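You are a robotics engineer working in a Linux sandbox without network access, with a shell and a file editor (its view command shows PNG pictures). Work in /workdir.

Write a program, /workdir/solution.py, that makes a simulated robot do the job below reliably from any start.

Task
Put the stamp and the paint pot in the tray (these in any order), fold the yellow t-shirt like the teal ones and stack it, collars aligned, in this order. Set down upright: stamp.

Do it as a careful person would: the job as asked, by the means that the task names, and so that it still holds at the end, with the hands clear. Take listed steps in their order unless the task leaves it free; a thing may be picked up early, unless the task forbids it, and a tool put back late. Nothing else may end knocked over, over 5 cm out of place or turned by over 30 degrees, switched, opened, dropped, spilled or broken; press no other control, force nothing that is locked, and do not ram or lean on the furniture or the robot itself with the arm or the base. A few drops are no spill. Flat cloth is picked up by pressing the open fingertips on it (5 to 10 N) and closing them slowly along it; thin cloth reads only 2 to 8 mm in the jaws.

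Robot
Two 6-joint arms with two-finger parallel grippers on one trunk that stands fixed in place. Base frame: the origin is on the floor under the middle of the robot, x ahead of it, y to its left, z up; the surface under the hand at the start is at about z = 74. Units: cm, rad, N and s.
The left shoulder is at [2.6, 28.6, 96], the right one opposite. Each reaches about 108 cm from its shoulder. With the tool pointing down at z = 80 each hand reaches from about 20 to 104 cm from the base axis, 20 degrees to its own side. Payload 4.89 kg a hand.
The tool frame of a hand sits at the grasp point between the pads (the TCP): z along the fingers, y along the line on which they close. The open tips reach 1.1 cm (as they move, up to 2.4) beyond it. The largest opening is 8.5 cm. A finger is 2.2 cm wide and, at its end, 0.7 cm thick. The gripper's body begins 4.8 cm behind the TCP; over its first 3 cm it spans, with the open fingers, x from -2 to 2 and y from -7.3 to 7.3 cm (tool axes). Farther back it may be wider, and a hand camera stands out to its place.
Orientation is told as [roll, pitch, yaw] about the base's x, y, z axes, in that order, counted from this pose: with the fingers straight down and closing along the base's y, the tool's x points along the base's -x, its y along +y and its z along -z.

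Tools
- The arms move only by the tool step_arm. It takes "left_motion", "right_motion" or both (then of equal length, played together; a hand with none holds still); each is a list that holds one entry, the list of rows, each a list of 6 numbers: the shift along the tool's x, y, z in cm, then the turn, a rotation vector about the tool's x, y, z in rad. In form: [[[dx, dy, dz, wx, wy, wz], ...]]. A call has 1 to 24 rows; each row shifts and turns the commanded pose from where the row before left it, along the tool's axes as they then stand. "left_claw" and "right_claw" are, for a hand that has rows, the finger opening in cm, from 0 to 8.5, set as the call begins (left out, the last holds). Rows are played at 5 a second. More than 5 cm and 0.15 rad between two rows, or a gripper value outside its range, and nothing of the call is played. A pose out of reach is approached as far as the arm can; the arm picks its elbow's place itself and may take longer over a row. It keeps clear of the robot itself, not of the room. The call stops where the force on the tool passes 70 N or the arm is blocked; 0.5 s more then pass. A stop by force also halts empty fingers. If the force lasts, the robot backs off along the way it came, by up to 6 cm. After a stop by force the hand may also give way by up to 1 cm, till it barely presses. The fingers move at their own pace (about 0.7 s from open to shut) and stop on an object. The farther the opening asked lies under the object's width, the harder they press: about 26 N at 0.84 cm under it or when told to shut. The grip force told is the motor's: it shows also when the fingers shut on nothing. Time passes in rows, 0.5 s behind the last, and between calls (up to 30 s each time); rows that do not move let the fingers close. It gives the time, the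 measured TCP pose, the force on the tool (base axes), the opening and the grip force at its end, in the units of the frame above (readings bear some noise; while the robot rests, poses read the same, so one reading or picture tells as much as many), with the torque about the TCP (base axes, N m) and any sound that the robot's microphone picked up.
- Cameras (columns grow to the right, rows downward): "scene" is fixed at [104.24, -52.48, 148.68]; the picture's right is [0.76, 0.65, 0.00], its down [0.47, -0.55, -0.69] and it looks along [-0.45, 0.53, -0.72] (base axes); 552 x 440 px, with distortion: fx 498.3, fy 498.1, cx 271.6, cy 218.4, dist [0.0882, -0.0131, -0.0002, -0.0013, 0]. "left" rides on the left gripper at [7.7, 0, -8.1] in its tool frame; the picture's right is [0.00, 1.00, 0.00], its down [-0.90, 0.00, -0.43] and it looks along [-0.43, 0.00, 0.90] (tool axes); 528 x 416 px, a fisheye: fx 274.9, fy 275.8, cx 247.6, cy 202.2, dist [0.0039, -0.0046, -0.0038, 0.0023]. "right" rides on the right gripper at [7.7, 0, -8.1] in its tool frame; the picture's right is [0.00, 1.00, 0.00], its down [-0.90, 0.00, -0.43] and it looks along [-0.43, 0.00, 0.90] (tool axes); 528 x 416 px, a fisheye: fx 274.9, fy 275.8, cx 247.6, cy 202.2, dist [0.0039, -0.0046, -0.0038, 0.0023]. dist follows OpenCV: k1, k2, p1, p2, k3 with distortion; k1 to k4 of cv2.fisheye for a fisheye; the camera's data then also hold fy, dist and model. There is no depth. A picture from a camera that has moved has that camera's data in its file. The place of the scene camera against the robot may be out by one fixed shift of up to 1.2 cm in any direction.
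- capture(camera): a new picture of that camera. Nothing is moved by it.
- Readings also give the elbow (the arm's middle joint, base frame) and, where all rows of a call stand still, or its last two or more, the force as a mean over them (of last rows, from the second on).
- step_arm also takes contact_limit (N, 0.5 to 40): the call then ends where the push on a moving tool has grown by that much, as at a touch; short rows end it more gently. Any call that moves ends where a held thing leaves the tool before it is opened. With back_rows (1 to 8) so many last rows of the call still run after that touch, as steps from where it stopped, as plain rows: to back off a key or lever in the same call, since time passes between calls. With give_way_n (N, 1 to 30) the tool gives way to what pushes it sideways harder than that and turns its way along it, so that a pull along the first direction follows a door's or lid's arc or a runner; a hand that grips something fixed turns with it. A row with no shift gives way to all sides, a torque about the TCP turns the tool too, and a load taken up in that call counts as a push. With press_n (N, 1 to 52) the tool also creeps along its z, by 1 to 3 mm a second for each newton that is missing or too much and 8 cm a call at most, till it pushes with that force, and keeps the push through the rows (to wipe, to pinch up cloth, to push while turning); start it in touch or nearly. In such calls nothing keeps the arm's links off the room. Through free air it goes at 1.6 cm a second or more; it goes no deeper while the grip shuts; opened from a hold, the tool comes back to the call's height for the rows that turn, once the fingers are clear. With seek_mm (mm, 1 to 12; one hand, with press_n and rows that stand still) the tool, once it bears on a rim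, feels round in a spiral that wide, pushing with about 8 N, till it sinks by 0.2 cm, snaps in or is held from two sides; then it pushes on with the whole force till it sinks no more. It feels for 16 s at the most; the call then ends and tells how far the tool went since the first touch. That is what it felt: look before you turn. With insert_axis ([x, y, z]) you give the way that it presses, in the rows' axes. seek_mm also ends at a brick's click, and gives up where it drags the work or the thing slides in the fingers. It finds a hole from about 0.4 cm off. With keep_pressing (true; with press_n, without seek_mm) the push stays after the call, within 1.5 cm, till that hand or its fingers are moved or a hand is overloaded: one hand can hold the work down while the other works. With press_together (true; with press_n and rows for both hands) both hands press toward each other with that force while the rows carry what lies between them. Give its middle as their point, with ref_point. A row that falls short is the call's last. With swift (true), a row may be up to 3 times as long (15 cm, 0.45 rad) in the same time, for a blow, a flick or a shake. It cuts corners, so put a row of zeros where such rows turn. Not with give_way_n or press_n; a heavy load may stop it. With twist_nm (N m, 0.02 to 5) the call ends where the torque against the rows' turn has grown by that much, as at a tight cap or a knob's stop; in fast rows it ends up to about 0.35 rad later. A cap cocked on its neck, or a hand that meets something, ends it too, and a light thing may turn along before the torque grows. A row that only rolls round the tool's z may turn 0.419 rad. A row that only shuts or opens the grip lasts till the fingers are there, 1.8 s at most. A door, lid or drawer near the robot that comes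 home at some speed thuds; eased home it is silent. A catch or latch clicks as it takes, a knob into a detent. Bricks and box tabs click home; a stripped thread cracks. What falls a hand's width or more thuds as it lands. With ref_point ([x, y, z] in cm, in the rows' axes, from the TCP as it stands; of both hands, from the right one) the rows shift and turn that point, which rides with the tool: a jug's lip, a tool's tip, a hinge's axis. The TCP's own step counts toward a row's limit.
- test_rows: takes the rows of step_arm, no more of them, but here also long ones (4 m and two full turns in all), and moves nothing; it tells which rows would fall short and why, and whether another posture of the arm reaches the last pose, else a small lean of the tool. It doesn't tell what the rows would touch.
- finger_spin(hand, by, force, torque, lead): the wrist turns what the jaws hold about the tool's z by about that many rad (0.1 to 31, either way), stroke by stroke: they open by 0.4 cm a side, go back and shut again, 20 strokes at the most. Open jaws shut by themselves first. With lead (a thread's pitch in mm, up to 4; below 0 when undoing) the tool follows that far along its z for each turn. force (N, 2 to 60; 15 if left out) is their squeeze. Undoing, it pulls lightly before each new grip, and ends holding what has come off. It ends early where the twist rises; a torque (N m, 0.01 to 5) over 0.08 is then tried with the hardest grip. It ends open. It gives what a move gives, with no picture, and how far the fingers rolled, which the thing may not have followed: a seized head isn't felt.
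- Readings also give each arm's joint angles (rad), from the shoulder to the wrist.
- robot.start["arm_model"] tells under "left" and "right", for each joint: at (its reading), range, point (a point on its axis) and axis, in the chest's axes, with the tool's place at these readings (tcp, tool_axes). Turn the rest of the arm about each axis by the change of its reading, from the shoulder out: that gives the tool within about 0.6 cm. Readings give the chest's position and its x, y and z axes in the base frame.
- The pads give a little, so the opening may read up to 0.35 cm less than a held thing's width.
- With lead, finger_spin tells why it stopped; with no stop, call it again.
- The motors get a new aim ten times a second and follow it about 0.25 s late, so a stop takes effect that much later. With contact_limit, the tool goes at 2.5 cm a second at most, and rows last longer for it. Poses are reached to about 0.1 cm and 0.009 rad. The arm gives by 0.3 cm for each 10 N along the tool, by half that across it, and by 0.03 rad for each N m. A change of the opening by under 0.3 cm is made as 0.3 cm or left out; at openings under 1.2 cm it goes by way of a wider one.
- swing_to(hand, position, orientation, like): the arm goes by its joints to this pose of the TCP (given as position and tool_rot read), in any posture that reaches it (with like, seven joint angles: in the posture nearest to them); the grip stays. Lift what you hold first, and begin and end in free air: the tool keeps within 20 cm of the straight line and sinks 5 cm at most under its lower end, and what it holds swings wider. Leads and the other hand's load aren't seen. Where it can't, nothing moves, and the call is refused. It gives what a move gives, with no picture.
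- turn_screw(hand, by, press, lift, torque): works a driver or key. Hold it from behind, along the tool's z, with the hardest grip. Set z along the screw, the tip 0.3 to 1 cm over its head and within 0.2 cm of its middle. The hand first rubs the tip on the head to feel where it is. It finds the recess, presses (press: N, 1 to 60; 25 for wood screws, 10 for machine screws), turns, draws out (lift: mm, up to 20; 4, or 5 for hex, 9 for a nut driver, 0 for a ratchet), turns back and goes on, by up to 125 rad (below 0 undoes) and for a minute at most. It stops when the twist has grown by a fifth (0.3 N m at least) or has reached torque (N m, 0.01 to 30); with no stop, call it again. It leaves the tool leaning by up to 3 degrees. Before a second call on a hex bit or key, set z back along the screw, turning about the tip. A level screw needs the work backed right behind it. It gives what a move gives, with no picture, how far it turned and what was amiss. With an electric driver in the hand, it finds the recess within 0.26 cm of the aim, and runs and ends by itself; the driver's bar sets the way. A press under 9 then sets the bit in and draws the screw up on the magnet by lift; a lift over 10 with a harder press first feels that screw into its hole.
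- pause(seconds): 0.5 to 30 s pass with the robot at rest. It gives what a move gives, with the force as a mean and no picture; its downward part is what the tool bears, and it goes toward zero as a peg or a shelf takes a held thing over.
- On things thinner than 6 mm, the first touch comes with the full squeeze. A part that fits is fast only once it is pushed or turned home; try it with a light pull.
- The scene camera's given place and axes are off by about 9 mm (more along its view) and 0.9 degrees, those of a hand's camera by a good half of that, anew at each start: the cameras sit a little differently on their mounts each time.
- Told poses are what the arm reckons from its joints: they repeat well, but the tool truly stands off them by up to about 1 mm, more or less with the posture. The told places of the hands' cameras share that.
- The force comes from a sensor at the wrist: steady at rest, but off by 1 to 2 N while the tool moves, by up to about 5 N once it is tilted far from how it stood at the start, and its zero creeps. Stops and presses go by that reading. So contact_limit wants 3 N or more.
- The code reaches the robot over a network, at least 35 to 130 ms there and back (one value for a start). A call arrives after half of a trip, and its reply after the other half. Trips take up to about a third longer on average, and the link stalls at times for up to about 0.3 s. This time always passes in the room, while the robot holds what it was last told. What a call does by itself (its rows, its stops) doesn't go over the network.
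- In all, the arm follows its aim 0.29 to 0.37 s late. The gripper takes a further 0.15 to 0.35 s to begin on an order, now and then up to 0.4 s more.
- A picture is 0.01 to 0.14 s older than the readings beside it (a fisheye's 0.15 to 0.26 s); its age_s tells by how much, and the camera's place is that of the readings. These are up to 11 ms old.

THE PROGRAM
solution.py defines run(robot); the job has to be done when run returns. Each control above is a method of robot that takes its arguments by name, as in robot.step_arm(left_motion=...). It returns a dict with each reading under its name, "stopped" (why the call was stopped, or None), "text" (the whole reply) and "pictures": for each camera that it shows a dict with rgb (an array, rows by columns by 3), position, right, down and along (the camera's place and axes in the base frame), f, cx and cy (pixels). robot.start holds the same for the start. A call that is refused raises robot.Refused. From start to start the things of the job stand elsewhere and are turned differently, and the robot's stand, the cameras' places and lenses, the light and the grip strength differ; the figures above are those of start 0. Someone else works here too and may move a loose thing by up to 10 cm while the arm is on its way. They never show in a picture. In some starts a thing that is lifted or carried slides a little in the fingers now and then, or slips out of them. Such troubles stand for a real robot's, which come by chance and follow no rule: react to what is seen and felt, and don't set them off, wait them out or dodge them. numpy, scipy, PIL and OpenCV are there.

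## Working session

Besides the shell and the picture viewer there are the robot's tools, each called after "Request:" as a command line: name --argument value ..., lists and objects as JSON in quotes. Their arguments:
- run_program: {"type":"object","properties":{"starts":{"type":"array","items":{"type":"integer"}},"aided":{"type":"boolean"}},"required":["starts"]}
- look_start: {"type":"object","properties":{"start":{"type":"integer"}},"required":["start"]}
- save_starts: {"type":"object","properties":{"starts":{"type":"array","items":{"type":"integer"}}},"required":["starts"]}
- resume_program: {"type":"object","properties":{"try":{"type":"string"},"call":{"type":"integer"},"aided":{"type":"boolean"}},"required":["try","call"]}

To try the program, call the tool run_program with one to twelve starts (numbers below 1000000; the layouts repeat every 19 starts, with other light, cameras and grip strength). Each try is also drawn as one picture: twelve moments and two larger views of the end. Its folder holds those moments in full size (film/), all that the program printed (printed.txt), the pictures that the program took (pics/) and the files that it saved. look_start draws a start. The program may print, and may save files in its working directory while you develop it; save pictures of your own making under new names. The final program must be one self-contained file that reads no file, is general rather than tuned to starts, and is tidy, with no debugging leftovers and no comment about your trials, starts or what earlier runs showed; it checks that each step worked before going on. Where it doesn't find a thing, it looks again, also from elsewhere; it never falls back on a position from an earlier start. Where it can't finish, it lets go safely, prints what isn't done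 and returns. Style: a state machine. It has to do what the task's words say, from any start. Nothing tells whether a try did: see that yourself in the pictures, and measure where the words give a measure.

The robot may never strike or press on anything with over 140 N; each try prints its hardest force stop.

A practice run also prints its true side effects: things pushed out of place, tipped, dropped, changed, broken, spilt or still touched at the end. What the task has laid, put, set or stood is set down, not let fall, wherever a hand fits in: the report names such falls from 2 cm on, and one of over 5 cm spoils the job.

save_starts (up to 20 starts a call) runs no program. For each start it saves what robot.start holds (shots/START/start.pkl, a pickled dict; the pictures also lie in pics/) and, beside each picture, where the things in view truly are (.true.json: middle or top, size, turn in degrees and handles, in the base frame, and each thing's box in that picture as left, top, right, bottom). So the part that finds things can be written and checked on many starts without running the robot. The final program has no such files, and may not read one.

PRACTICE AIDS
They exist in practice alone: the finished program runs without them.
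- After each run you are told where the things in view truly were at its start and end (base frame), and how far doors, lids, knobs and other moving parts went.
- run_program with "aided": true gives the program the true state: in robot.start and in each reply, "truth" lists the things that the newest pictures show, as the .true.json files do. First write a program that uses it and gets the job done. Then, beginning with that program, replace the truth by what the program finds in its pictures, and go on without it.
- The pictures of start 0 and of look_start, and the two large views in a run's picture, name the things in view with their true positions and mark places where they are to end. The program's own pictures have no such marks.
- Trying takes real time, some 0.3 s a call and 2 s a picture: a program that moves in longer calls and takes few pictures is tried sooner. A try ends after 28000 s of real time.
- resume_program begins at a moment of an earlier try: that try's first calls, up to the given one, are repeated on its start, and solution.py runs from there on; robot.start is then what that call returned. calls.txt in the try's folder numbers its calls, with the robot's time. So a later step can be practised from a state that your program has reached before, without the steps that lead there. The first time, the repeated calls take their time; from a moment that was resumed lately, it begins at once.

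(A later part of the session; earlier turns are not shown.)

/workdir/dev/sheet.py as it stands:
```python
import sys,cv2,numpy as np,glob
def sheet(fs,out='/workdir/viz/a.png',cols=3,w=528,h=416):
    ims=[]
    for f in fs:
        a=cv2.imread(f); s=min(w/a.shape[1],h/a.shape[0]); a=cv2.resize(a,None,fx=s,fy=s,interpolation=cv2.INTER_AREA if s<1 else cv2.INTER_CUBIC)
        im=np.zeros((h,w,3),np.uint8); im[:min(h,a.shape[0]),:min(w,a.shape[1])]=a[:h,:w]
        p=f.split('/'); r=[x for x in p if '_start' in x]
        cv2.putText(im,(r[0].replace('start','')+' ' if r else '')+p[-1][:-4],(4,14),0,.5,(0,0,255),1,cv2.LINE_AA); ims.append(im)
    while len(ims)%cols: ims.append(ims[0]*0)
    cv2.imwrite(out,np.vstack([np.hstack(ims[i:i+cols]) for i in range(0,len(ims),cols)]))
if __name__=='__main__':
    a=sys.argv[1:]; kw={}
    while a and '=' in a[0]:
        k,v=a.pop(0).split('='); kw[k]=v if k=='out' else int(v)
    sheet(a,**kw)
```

View /workdir/viz/a.png

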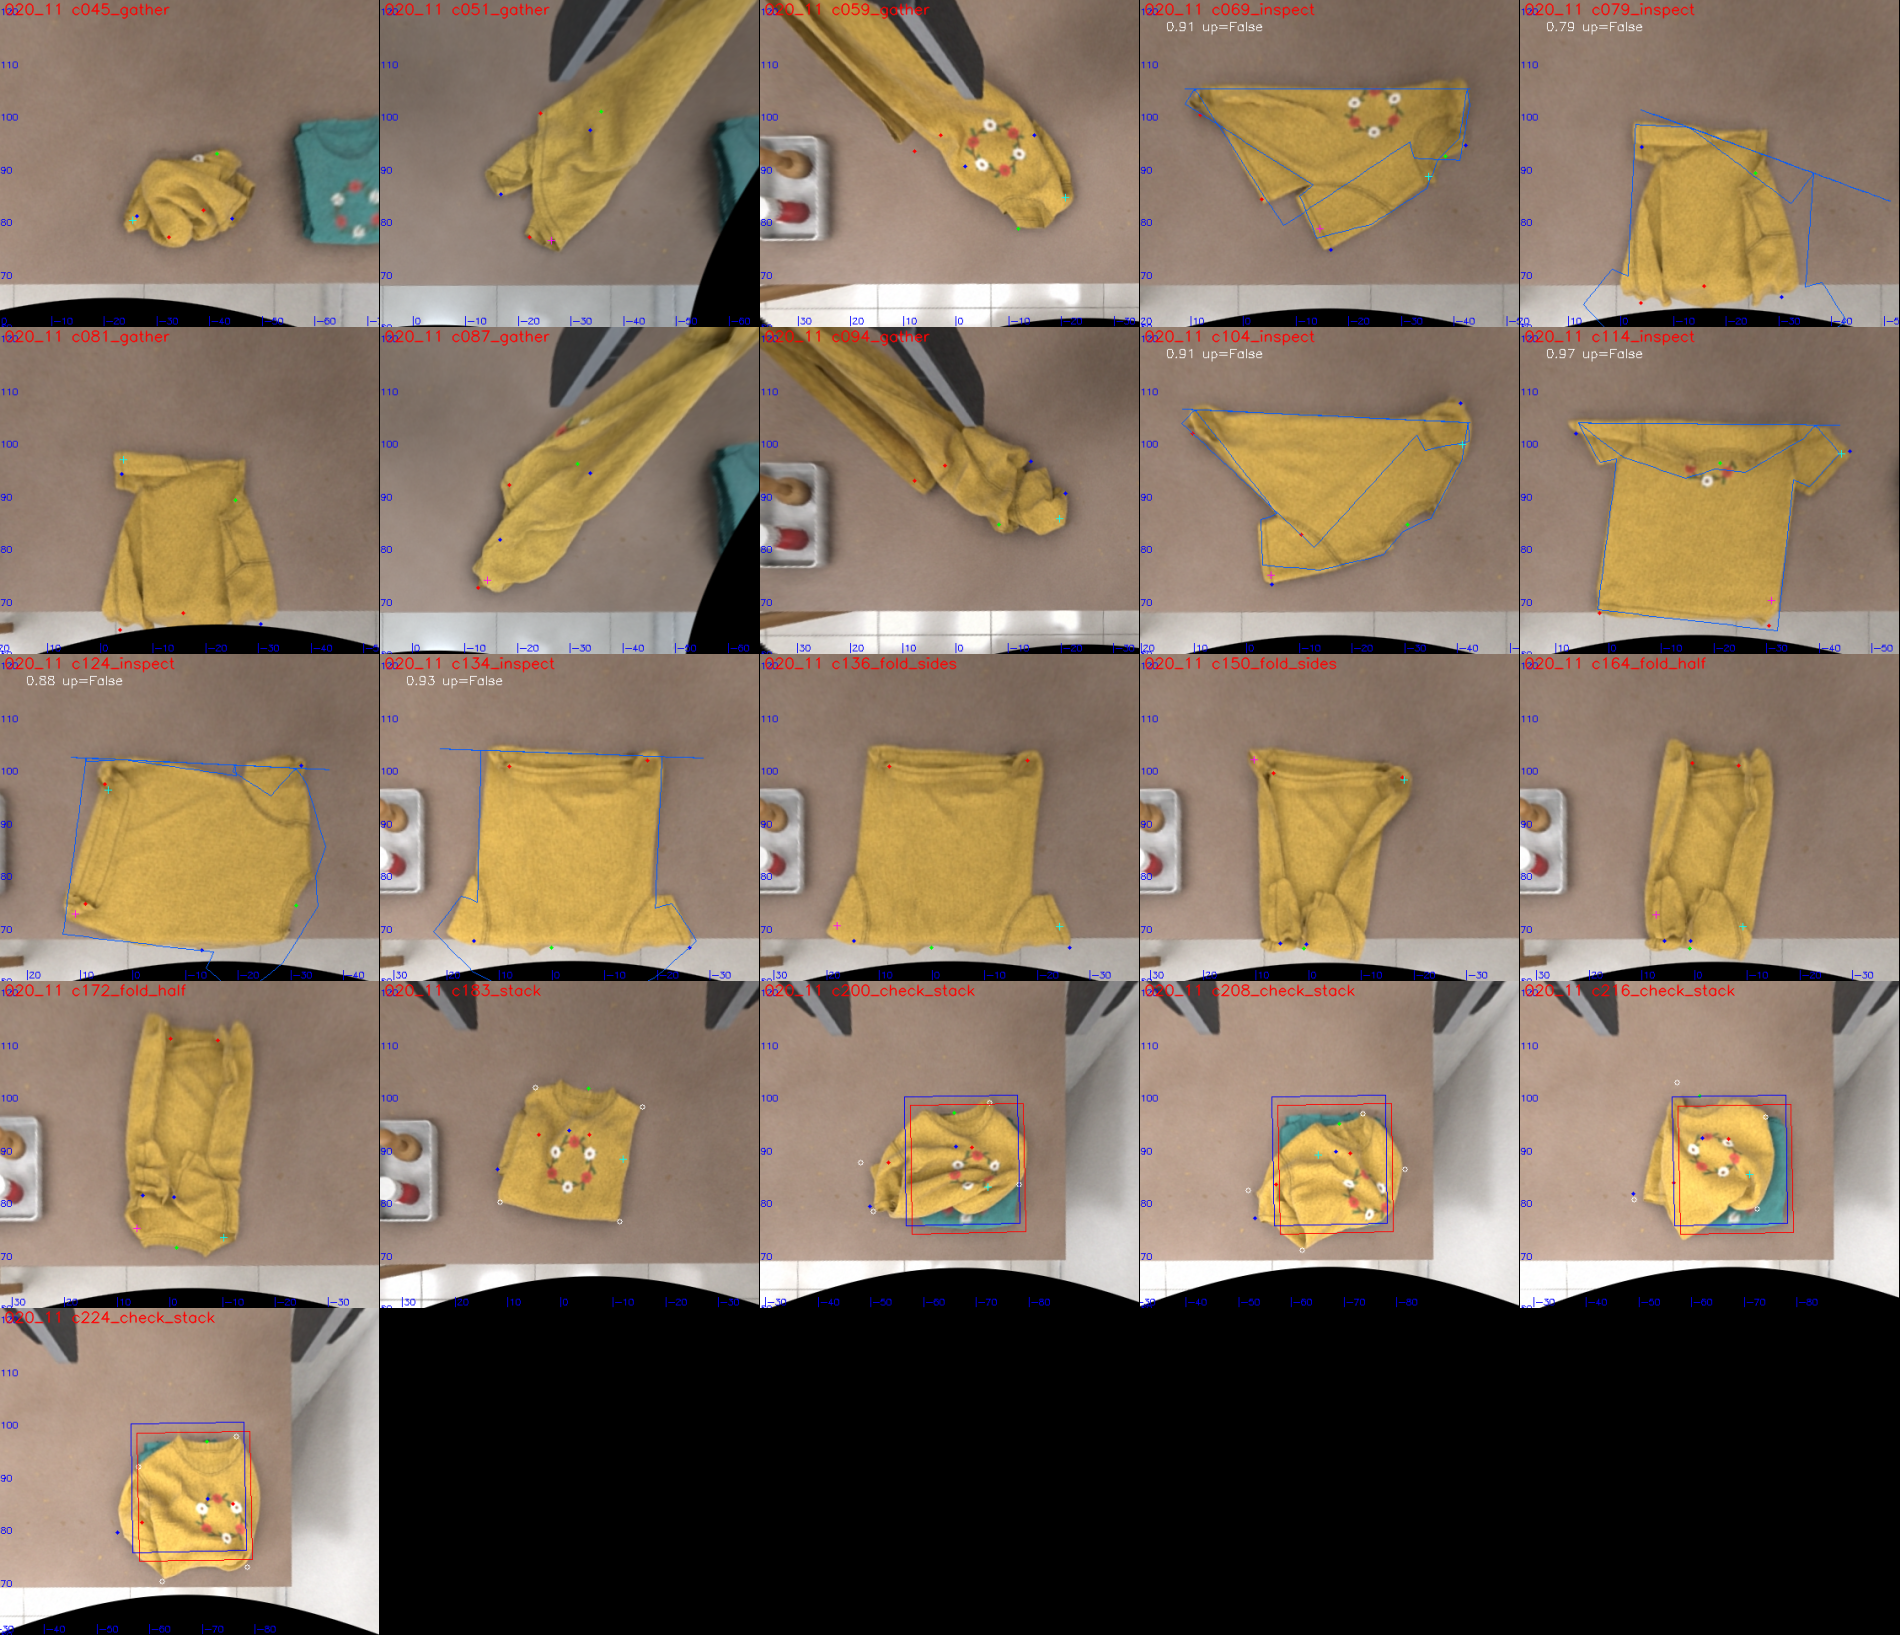

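```bash
cd /workdir && python3 dev/sheet.py cols=6 w=320 h=275 runs/020_start1/c*.png; python3 dev/sheet.py out=viz/b.png cols=6 w=320 h=275 runs/020_start0/c*.png;  for s in 1 0; do echo "---- $s"; grep -v "^  #" runs/020_start$s/log.txt | grep -v "truth\|cloth c\|pinch\|check_tray\|put_away" | cut -c1-120; done
```

```text
---- 1
 == survey @0 t=0 real 0
 == make_room @35 t=64 real 84
 == gather @35 t=64 real 84
 == inspect @58 t=126 real 515
   drape (array([12.5, 25. ]), array([ 43.7, -17.2])) match 0.94 span 53.8
 == lay_again @60 t=130 real 524
 == inspect @73 t=166 real 727
   drape (array([12.5, 25. ]), array([ 47.3, -13.8])) match 0.76 span 53.5
 == lay_again @75 t=170 real 732
 == inspect @83 t=195 real 858
inspect: the shirt was not held by two far points
 == make_room @85 t=199 real 864
 == gather @85 t=199 real 864
 == inspect @108 t=260 real 1252
   drape (array([19.5, 20. ]), array([ 19.5, -20. ])) match 0.84 span 41.7
 == gather @110 t=263 real 1265
 == inspect @133 t=319 real 1536
   drape (array([12.5, 25. ]), array([ 12.5, -25. ])) match 0.94 span 49.6
 == gather @135 t=323 real 1540
 == inspect @158 t=380 real 1814
   drape (array([10.1, 22.4]), array([ 32.9, -17. ])) match 0.87 span 46.3
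 == lay_again @160 t=384 real 1821
 == inspect @168 t=407 real 1928
   drape (array([12.5, 25. ]), array([47.3, 13.8])) match 0.94 span 37.7
 == lay_again @170 t=411 real 1933
 == inspect @178 t=433 real 2062
   drape (array([47.3, -3.4]), array([47.3, 17.2])) match 0.88 span 21.1
 == lay_again @180 t=437 real 2067
 == inspect @188 t=464 real 2219
   drape (array([12.5, 25. ]), array([ 10.1, -22.4])) match 0.95 span 47.2
 == gather @190 t=468 real 2225
 == inspect @213 t=527 real 2527
   drape (array([ 5.2, 17.2]), array([ 43.7, -17.2])) match 0.94 span 49.5
 == lay_again @215 t=531 real 2536
 == inspect @223 t=552 real 2638
   drape (array([ 7.6, 19.8]), array([  7.6, -19.8])) match 0.86 span 34.2
 == lay_again @225 t=556 real 2643
 == inspect @233 t=578 real 2741
Not done: the yellow t-shirt is not folded and stacked neatly
 == end t=581 real 2744
---- 0
 == survey @0 t=0 real 0
 == make_room @35 t=63 real 84
 == make_room @43 t=81 real 106
 == gather @43 t=81 real 106
 == inspect @66 t=145 real 644
   drape (array([10.1, 22.4]), array([ 43.7, -17.2])) match 0.91 span 50.3
 == lay_again @68 t=149 real 649
 == inspect @76 t=177 real 804
   drape (array([12.5, 25. ]), array([ 12.5, -25. ])) match 0.92 span 51.5
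 == lay_again @78 t=181 real 810
 == inspect @86 t=206 real 936
   drape (array([43.7, 17.2]), array([ 5.2, 17.2])) match 0.94 span 39.7
 == gather @88 t=210 real 954
 == inspect @111 t=270 real 1243
   drape (array([47.3, 10.3]), array([ 1.3, -8.6])) match 0.92 span 48.4
 == lay_again @113 t=274 real 1250
 == inspect @121 t=297 real 1365
   drape (array([47.3, 13.8]), array([ 7.6, 19.8])) match 0.93 span 40.4
 == gather @123 t=301 real 1371
 == inspect @146 t=361 real 1639
   drape (array([ 25.7, -17. ]), array([12.5, 25. ])) match 0.88 span 36.9
 == lay_again @148 t=365 real 1643
 == inspect @156 t=389 real 1766
   drape (array([ 18.5, -16.9]), array([16. , 22.5])) match 0.80 span 36.9
 == lay_again @158 t=393 real 1777
   TEXT ['left hand out of reach, approached as far as the arm can: row 12 (row 12: the arm would meet the other arm; sh
lay_again: the left hand fell short of its goal
 == make_room @159 t=397 real 1780
 == gather @159 t=397 real 1780
 == inspect @182 t=458 real 2095
   drape (array([ 43.7, -17.2]), array([10.1, 22.4])) match 0.91 span 50.9
 == lay_again @184 t=462 real 2099
 == inspect @192 t=489 real 2265
   drape (array([12.5, 25. ]), array([ 47.3, -13.8])) match 0.75 span 53.3
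 == lay_again @194 t=493 real 2270
 == inspect @202 t=518 real 2395
   drape (array([10.1, 22.4]), array([ 47.3, -17.2])) match 0.92 span 55.6
 == lay_again @204 t=522 real 2401
 == inspect @212 t=551 real 2550
   drape (array([ 47.3, -13.8]), array([12.5, 25. ])) match 0.75 span 53.0
 == lay_again @214 t=555 real 2557
 == inspect @222 t=585 real 2704
Not done: the yellow t-shirt is not folded and stacked neatly; the tray is not back in its place
 == end t=587 real 2706
```

View /workdir/viz/a.png

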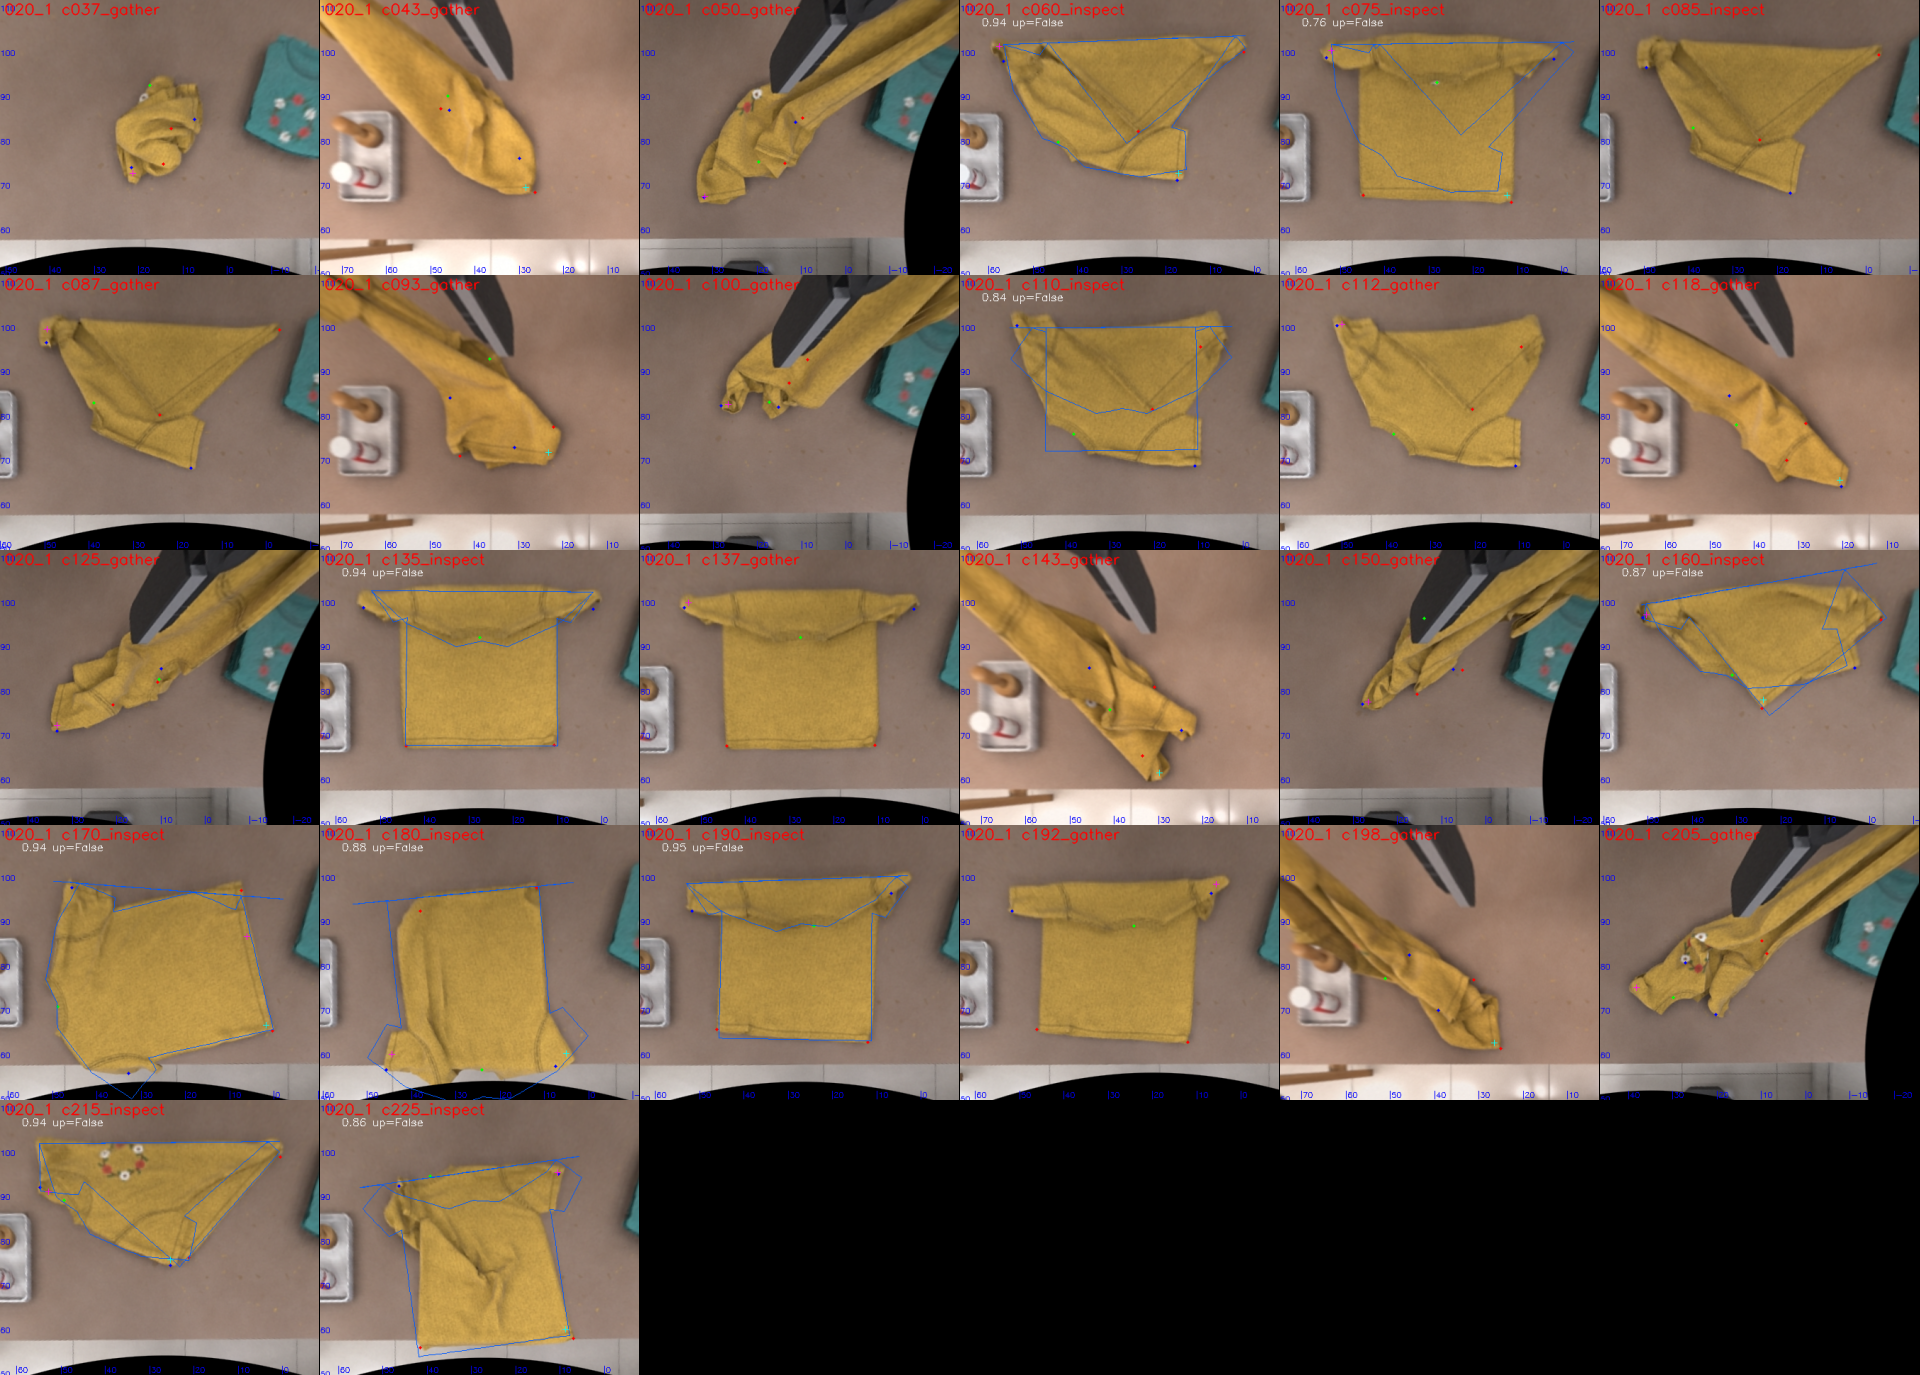

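View /workdir/viz/b.png

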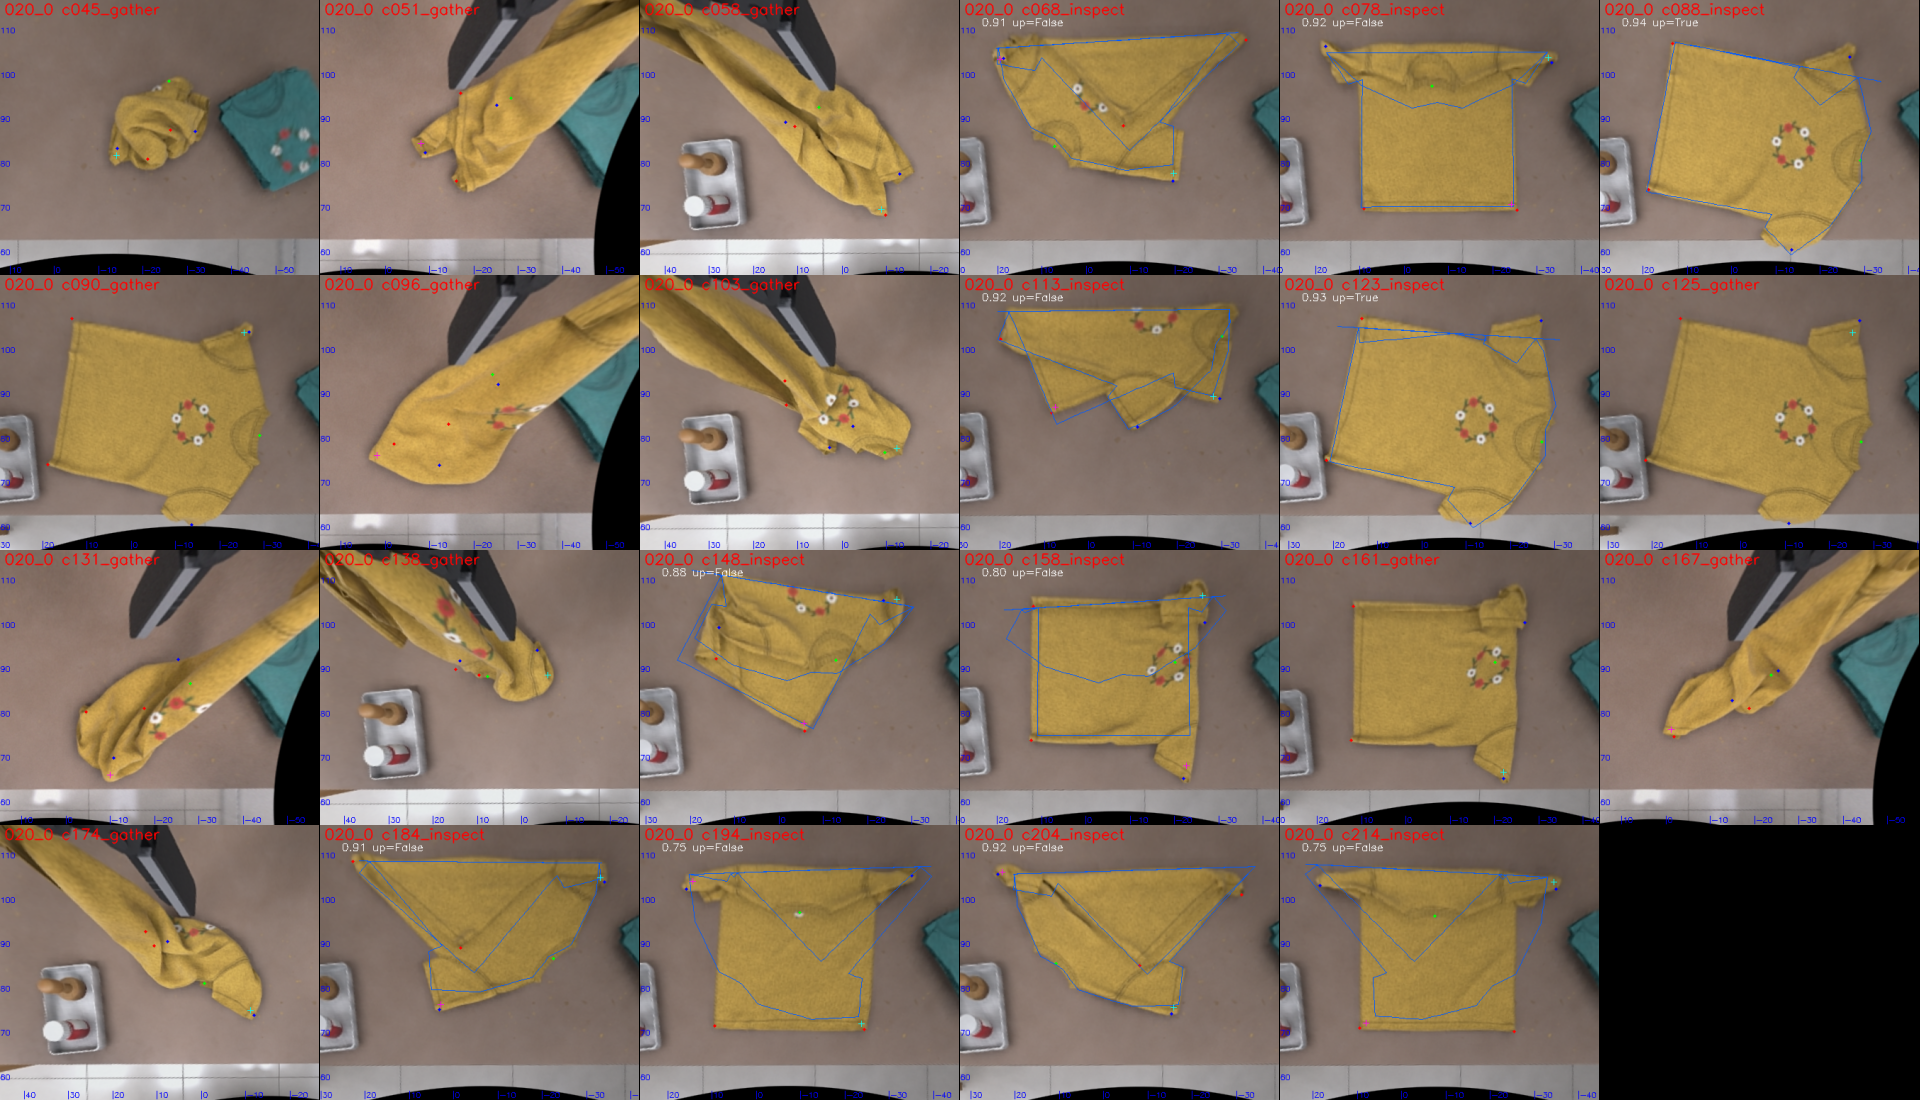

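```bash
cd /workdir && awk '/lay_again @60/,/make_room @75/' runs/020_start17/log.txt | cut -c1-230; awk '/fold_half @162/,/check_stack @206/' runs/020_start11/log.txt | grep -v "teal\|truth" | cut -c1-200; grep -B14 -A6 "fell short\|70 N" runs/020_start9/log.txt | cut -c1-260 | head -60
```

```text
 == lay_again @60 t=123 real 555
   pinch {'left': array([102. ,  32.4]), 'right': array([70.2, -6.4])}
  #61 [127 +4.4 r7] l [102.   32.2  76.8] F[-0.1 -0.6  0.6] g4.06 r [70.  -6.3 76.9] F[-0.1  0.   0.4] g4.02 
  #62 [128 +1.3 r8] l [102.1  32.3  76.5] F[-0.7 -2.6  4.5] g4.06 r [70.1 -6.3 76.5] F[-1.4 -0.2  5.5] g4.06 press_n 
  #63 [134 +5.6 r92] l [102.1  32.4  76.6] F[-0.8  0.   7.8] g0.08 r [70.2 -6.4 76.6] F[ 0.4 -0.4  7.5] g0.39 press_n 
  #64 [136 +1.7 r16] l [102.1  32.4  76.6] F[-0.5 -0.9  2.2] g1.95 
  #65 [137 +0.8 r4] l [102.2  32.5  79.3] F[ 0.1 -0.2  0.4] g1.95 
  #66 [138 +1.1 r4] l [101.6  31.7  76.6] F[-0.3 -0.4  0.5] g4.95 
  #67 [139 +1.2 r5] l [101.7  31.8  76.4] F[-1.4 -1.3  6.4] g4.99 press_n 
  #68 [145 +5.7 r27] l [101.7  31.9  76.7] F[-2.2  0.   8.3] g0.31 press_n 
  #69 [150 +5.1 r33] l [ 48.4  27.1 119.9] F[ 0.2 -0.3  0. ] g0.31 r [ 48.4 -15.1 119.8] F[0.1 0.  0. ] g0.39 
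  #70 [154 +4.1 r20] l [ 48.4  36.1 119.9] F[0.4 0.  0.3] g0.0 r [ 48.5 -24.1 119.9] F[-0.3  0.2  0. ] g0.39 contact_limit stopped in row 10 (left hand): the held thing left the tool; the commanded pose is now the
lay_again: the cloth slipped out
  #71 [156 +2.1 r10] l [ 48.3  36.1 119.9] F[ 0.4 -0.2 -0.1] g3.0 
  #72 [160 +3.9 r21] r [75.8 -6.  89. ] F[-0.4 -0.6 -0.1] g0.39 
  #73 [166 +5.9 r32] r [75.9 -6.1 77.2] F[-0.3 -0.3  2.7] g0.39 contact_limit stopped in row 3 (right hand): the force on the tool changed by as much as was asked; the 
  #74 [167 +1.3 r10] r [75.9 -6.1 77.1] F[-0.1  0.   0.8] g3.39 
  #75 [169 +2.1 r15] r [75.9 -6.  88.8] F[-0.1 -0.1  0.6] g3.39 
 == make_room @75 t=169 real 860
 == fold_half @162 t=365 real 1608
  #163 [369 +3.3 r3] l [ 55.9  30.7 105.9] F[0.3 1.3 0.5] g3.0 r [ 76.   -3.  121.4] F[-0.1 -0.3 -0.9] g8.52 
   cloth c164_fold_half.png area 808 whole True print 0 cam [ 67.1  -3.  127.6]
   pinch {'left': array([72.8,  7.3]), 'right': array([70.6, -9.2])}
  #165 [373 +4.4 r5] l [72.9  7.4 76.8] F[-0.4  0.8  8.5] g4.05 r [70.7 -9.2 76.9] F[ 0.1 -0.1  1. ] g3.99 
  #166 [374 +1.3 r8] l [72.8  7.4 76.8] F[0.  1.1 7.8] g4.05 r [70.6 -9.2 76.7] F[-0.1 -0.4  4.9] g4.05 press_n 
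  #167 [380 +5.7 r44] l [72.9  7.4 77. ] F[0.  1.6 7.2] g0.39 r [70.7 -9.2 76.8] F[0.4 0.4 6.9] g0.39 press_n 
  #168 [382 +2.3 r19] l [85.9  5.7 77.5] F[0.  1.6 1.1] g0.39 r [ 83.8 -10.9  77.2] F[-0.4  0.1  0.9] g0.39 
  #169 [384 +1.5 r11] l [85.9  5.7 77.5] F[0.4 1.5 0.4] g3.48 r [ 83.7 -10.9  77.2] F[-0.1  0.2  0.7] g3.48 
  #170 [385 +1.3 r7] r [ 83.7 -11.   88.6] F[ 0.  -0.2  0.2] g3.48 
  #171 [389 +4.3 r6] l [ 55.9  30.7 106. ] F[0.2 1.5 0.1] g3.51 r [ 75.8  -3.3 121.6] F[-0.1 -0.5 -0.4] g8.52 
   cloth c172_fold_half.png area 907 whole True print 0 cam [ 66.8  -3.3 127.7]
   pinch {'left': array([75.5,  6.2]), 'right': array([ 73.6, -10.3])}
  #173 [394 +4.4 r6] l [75.3  6.3 76.7] F[0.8 1.9 0.4] g4.53 r [ 73.4 -10.3  77. ] F[-0.1  0.   0.7] g4.53 
  #174 [395 +1.3 r8] l [75.3  6.3 76.5] F[-0.3  1.4  5.5] g4.53 r [ 73.5 -10.3  76.5] F[-0.6 -0.5  4.6] g4.56 press_n 
  #175 [401 +5.7 r40] l [75.4  6.3 76.8] F[1.1 0.5 6.5] g0.63 r [ 73.5 -10.3  76.8] F[-0.2  0.4  6.7] g0.36 press_n 
  #176 [406 +5.5 r34] l [94.1  4.8 86. ] F[0.4 0.7 0.1] g0.27 r [ 91.4 -12.1  86.2] F[0.1 0.1 0.4] g0.33 
  #177 [408 +1.3 r9] l [98.   4.3 77.8] F[-0.3  1.   0.8] g0.27 r [ 95.3 -12.6  77.9] F[-0.2 -0.3  1.2] g0.33 
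  #178 [409 +1.5 r9] l [98.   4.3 77.8] F[0.4 0.6 1. ] g2.97 r [ 95.3 -12.6  77.9] F[-0.1 -0.5  0.6] g3.03 
  #179 [410 +1.2 r7] l [96.5  4.6 81.5] F[1.1 0.9 0.4] g3.0 r [ 94.8 -12.7  81.8] F[-0.2  0.1 -0.1] g3.03 
 == stack @179 t=410 real 1826
  #180 [414 +4.1 r4] l [ 56.   19.8 105.8] F[0.7 1.6 0.3] g3.0 r [ 83.8 -66.8 112.4] F[-0.3  0.3  0.4] g8.52 
  #182 [418 +3.9 r3] l [ 56.1  27.8 105.9] F[-0.2  1.6 -0.3] g2.97 r [ 81.9  -6.2 110.9] F[ 0.2 -0.2  0.1] g8.52 
   cloth c183_stack.png area 544 whole True print 14 cam [ 73.8  -6.1 118. ]
   packet [90.4 -1.4] [25.6 24.1] -11 0.88 pile [ 87.2 -66.8] [23.  20.7] 5
   pinch {'right': array([ 88.5, -11.9])}
  #184 [421 +3.1 r5] l [ 56.1  21.9 105.8] F[0.1 1.7 0.6] g2.97 r [ 88.6 -11.9  77. ] F[-0.4 -0.3  3.3] g5.04 
  #185 [423 +1.3 r9] r [ 88.6 -11.9  76.9] F[-0.6 -0.6  4.8] g5.04 press_n 
  #186 [428 +5.7 r33] r [ 88.7 -11.8  77.1] F[0.2 0.5 7.2] g0.69 press_n 
  #187 [433 +4.3 r24] r [ 85.4 -50.5  82.2] F[-0.2  0.4 -0.3] g0.63 
  #188 [435 +2.5 r16] l [ 85.4  29.5 112. ] F[0.5 1.2 0.5] g8.49 
  #190 [439 +3.7 r23] l [86.4 38.1 81.7] F[0.9 1.  0.1] g6.0 
  #191 [442 +2.7 r17] l [86.4 38.1 76.7] F[ 0.7  1.2 -0.2] g6.0 contact_limit 
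  #192 [445 +3.7 r27] l [86.4 20.  76.8] F[1.2 1.6 1. ] g6.0 
  #193 [447 +1.3 r9] l [86.4 20.1 89.1] F[0.4 1.2 0.1] g6.0 
  #194 [450 +3.5 r24] l [ 85.4  29.7 112.3] F[1.2 0.2 0.1] g8.49 
  #196 [454 +3.8 r34] r [ 88.  -78.8  81.5] F[-0.1  1.   0.9] g0.63 
  #197 [455 +1.2 r10] r [ 88.  -78.8  81.5] F[0.  0.2 0.5] g3.51 
  #198 [456 +1.2 r3] r [ 87.8 -79.7  85.3] F[ 0.   0.  -0.1] g3.51 
 == check_stack @198 t=456 real 2073
  #199 [459 +2.7 r2] l [ 56.   20.  106.1] F[1.2 1.5 1.3] g8.49 r [ 83.7 -66.9 112.4] F[-0.2  0.1  0.1] g8.52 
   cloth c200_check_stack.png area 473 whole True print 9 cam [ 75.7 -66.8 119.8]
   lack [[1.2, -0.0], [0.2, 0.1], [4.6, 4.1], [2.7, -3.7]]
   pinch {'right': array([ 83.3, -72.2])}
  #201 [462 +2.8 r4] l [ 56.   20.  106.1] F[ 1.1  0.7 -0.1] g8.49 r [ 83.2 -72.1  82.4] F[ 0.  -0.1  1.6] g5.04 
  #202 [463 +1.2 r9] r [ 83.2 -72.1  82. ] F[0.  0.  1.9] g5.04 press_n 
  #203 [466 +2.8 r24] r [ 83.3 -72.   81.4] F[-0.4  0.1  5.8] g0.39 press_n 
  #204 [468 +2.1 r18] r [ 78.2 -77.5  81.8] F[0.3 0.8 1.6] g0.36 
  #205 [469 +1.2 r9] r [ 78.2 -77.5  81.7] F[0.2 0.1 1. ] g3.48 
  #206 [470 +1.3 r7] r [ 78.2 -79.   86.3] F[-0.3 -0.5  0. ] g3.48 
 == check_stack @206 t=470 real 2147
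   truth {'centre': [84.2, 7.5, 79.6], 'corners': [[76.3, 15.2, 75.1], [67.2, -2.6, 75.8], [86.4, -6.3, 75.3], [93.9, 15.7, 101.6]], 'top_z': 102.3, 'lies_open': 0.23}
   cloth c148_gather.png area 973 whole False print 1 cam [ 73.6 -14.2 116.5]
   pinch {'right': array([69.2, -1. ])}
  #149 [379 +3.2 r13] r [69.2 -0.9 77. ] F[-0.3  0.   0.1] g4.04 
  #150 [380 +1.4 r6] r [69.1 -0.9 76.3] F[-1.2 -0.3  3.8] g4.04 press_n 
  #151 [383 +3.0 r15] r [69.2 -0.9 76.4] F[-1.5 -1.   7.7] g0.4 press_n 
  #152 [386 +2.7 r14] l [ 91.1  15.7 102.5] F[-0.3  0.4  0. ] g6.04 
  #153 [391 +5.5 r27] l [ 56.2  37.6 105.8] F[-0.3 -0.1  0. ] g6.04 r [ 91.  -20.5 102.5] F[ 0.   0.2 -0.7] g0.36 
  #154 [394 +3.0 r13] l [ 78.4   5.6 107. ] F[-0.3  0.4 -0.6] g8.52 
   truth {'centre': [92.6, -16.9, 84.9], 'corners': [[91.1, -5.8, 77.9], [80.1, -9.5, 74.3], [96.0, -27.1, 83.8], [100.1, -18.7, 80.7]], 'top_z': 104.0, 'lies_open': 0.15}
   cloth c155_gather.png area 390 whole False print 0 cam [ 71.2   5.8 115.7]
   pinch {'left': array([81.8, -9. ])}
  #156 [397 +2.4 r8] l [81.4 -8.2 89.8] F[0.3 0.1 0. ] g4.04 
   TEXT ['left hand out of reach, approached as far as the arm can: row 5 (row 5: joint 3 at its end (1 is at the shoulder); short by 1.2 cm and 0.0 rad)']
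gather: the left hand fell short of its goal
  #157 [398 +1.4 r7] r [ 85.1 -17.5  94. ] F[ 48.3 -32.2  17.8] g0.36 
   TEXT ['right hand out of reach, approached as far as the arm can: row 3 (row 3: the arm would meet the other arm; short by 0.4 cm and 0.0 rad)']
letting go: the right hand fell short of its goal
 == make_room @157 t=398 real 1793
 == gather @157 t=398 real 1793
  #158 [399 +1.2 r8] l [80.  -6.5 90.9] F[-6.  10.4  5.7] g4.04 r [ 82.8 -15.7  94. ] F[ 5.  -8.6 -5.8] g5.32 stopped in row 2 (right hand): the force on the tool passed its limit at 70 N (the reading
gather: a move was stopped: stopped in row 2 (right hand): the force on the tool passed its limit at 70 N (the readings are from after the stop); the commanded pose is now the measured one
 == make_room @158 t=399 real 1802
 == gather @158 t=399 real 1802
  #159 [402 +3.2 r6] l [ 56.   25.3 106.6] F[-0.3 -0.3 -0.1] g4.04 r [ 72.2  -8.  122.2] F[-0.5 -0.1 -0.3] g8.48 
   truth {'centre': [88.2, -16.8, 76.7], 'corners': [[94.7, -7.4, 75.2], [71.8, -17.6, 74.2], [74.1, -22.6, 74.5], [98.4, -21.2, 76.3]], 'top_z': 81.3, 'lies_open': 0.22}
   cloth c160_gather.png area 379 whole True print 0 cam [ 62.3  -8.8 128.6]
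   pinch {'right': array([ 74. , -17.6])}
```

```bash
cd /workdir && python3 dev/sheet.py cols=8 w=240 h=207 runs/020_start9/c*inspect.png runs/020_start13/c*inspect.png runs/020_start17/c060*;  for s in 9 13; do echo "---- $s"; grep -v "^  #" runs/020_start$s/log.txt | grep "drape\|gather @" | cut -c1-120; done
```

```text
---- 9
 == gather @35 t=67 real 98
   drape (array([ 47.3, -13.8]), array([ 7.6, 19.8])) match 0.93 span 47.1
   drape (array([ 5.2, 17.2]), array([  5.2, -17.2])) match 0.89 span 34.5
 == gather @70 t=163 real 691
   drape (array([ 47.3, -13.8]), array([12.5, 25. ])) match 0.94 span 45.6
   drape (array([ 47.3, -17.2]), array([16. , 22.5])) match 0.78 span 52.5
 == gather @115 t=295 real 1336
   drape (array([ 47.3, -17.2]), array([12.5, 25. ])) match 0.94 span 52.1
 == gather @140 t=357 real 1628
 == gather @157 t=398 real 1793
 == gather @158 t=399 real 1802
   drape (array([ 40.1, -17.1]), array([ 5.2, 17.2])) match 0.79 span 43.6
   drape (array([12.5, 25. ]), array([ 12.5, -25. ])) match 0.93 span 50.4
   drape (array([47.3, 13.8]), array([ 7.6, 19.8])) match 0.94 span 40.9
   drape (array([47.3, 13.8]), array([19.5, 20. ])) match 0.82 span 29.8
---- 13
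 == gather @35 t=62 real 78
   drape (array([47.3, 13.8]), array([  2.6, -11.4])) match 0.83 span 46.1
   drape (array([16. , 22.5]), array([ 47.3, -17.2])) match 0.75 span 52.4
 == gather @72 t=166 real 735
   drape (array([ 47.3, -17.2]), array([10.1, 22.4])) match 0.92 span 55.3
 == gather @98 t=233 real 1074
   drape (array([ 5.2, 17.2]), array([ 47.3, -17.2])) match 0.84 span 48.1
   drape (array([ 0. , -5.7]), array([12.5, 25. ])) match 0.85 span 30.2
 == gather @135 t=328 real 1529
   drape (array([  3.9, -14.3]), array([47.3, 17.2])) match 0.86 span 51.8
   drape (array([  2.6, -11.4]), array([10.1, 22.4])) match 0.95 span 35.5
   drape (array([12.5, 25. ]), array([ 12.5, -25. ])) match 0.90 span 50.5
   drape (array([47.3, 13.8]), array([ 5.2, 17.2])) match 0.91 span 42.1
 == gather @196 t=499 real 2386
   drape (array([ 40.1, -17.1]), array([ 5.2, 17.2])) match 0.91 span 46.5
```

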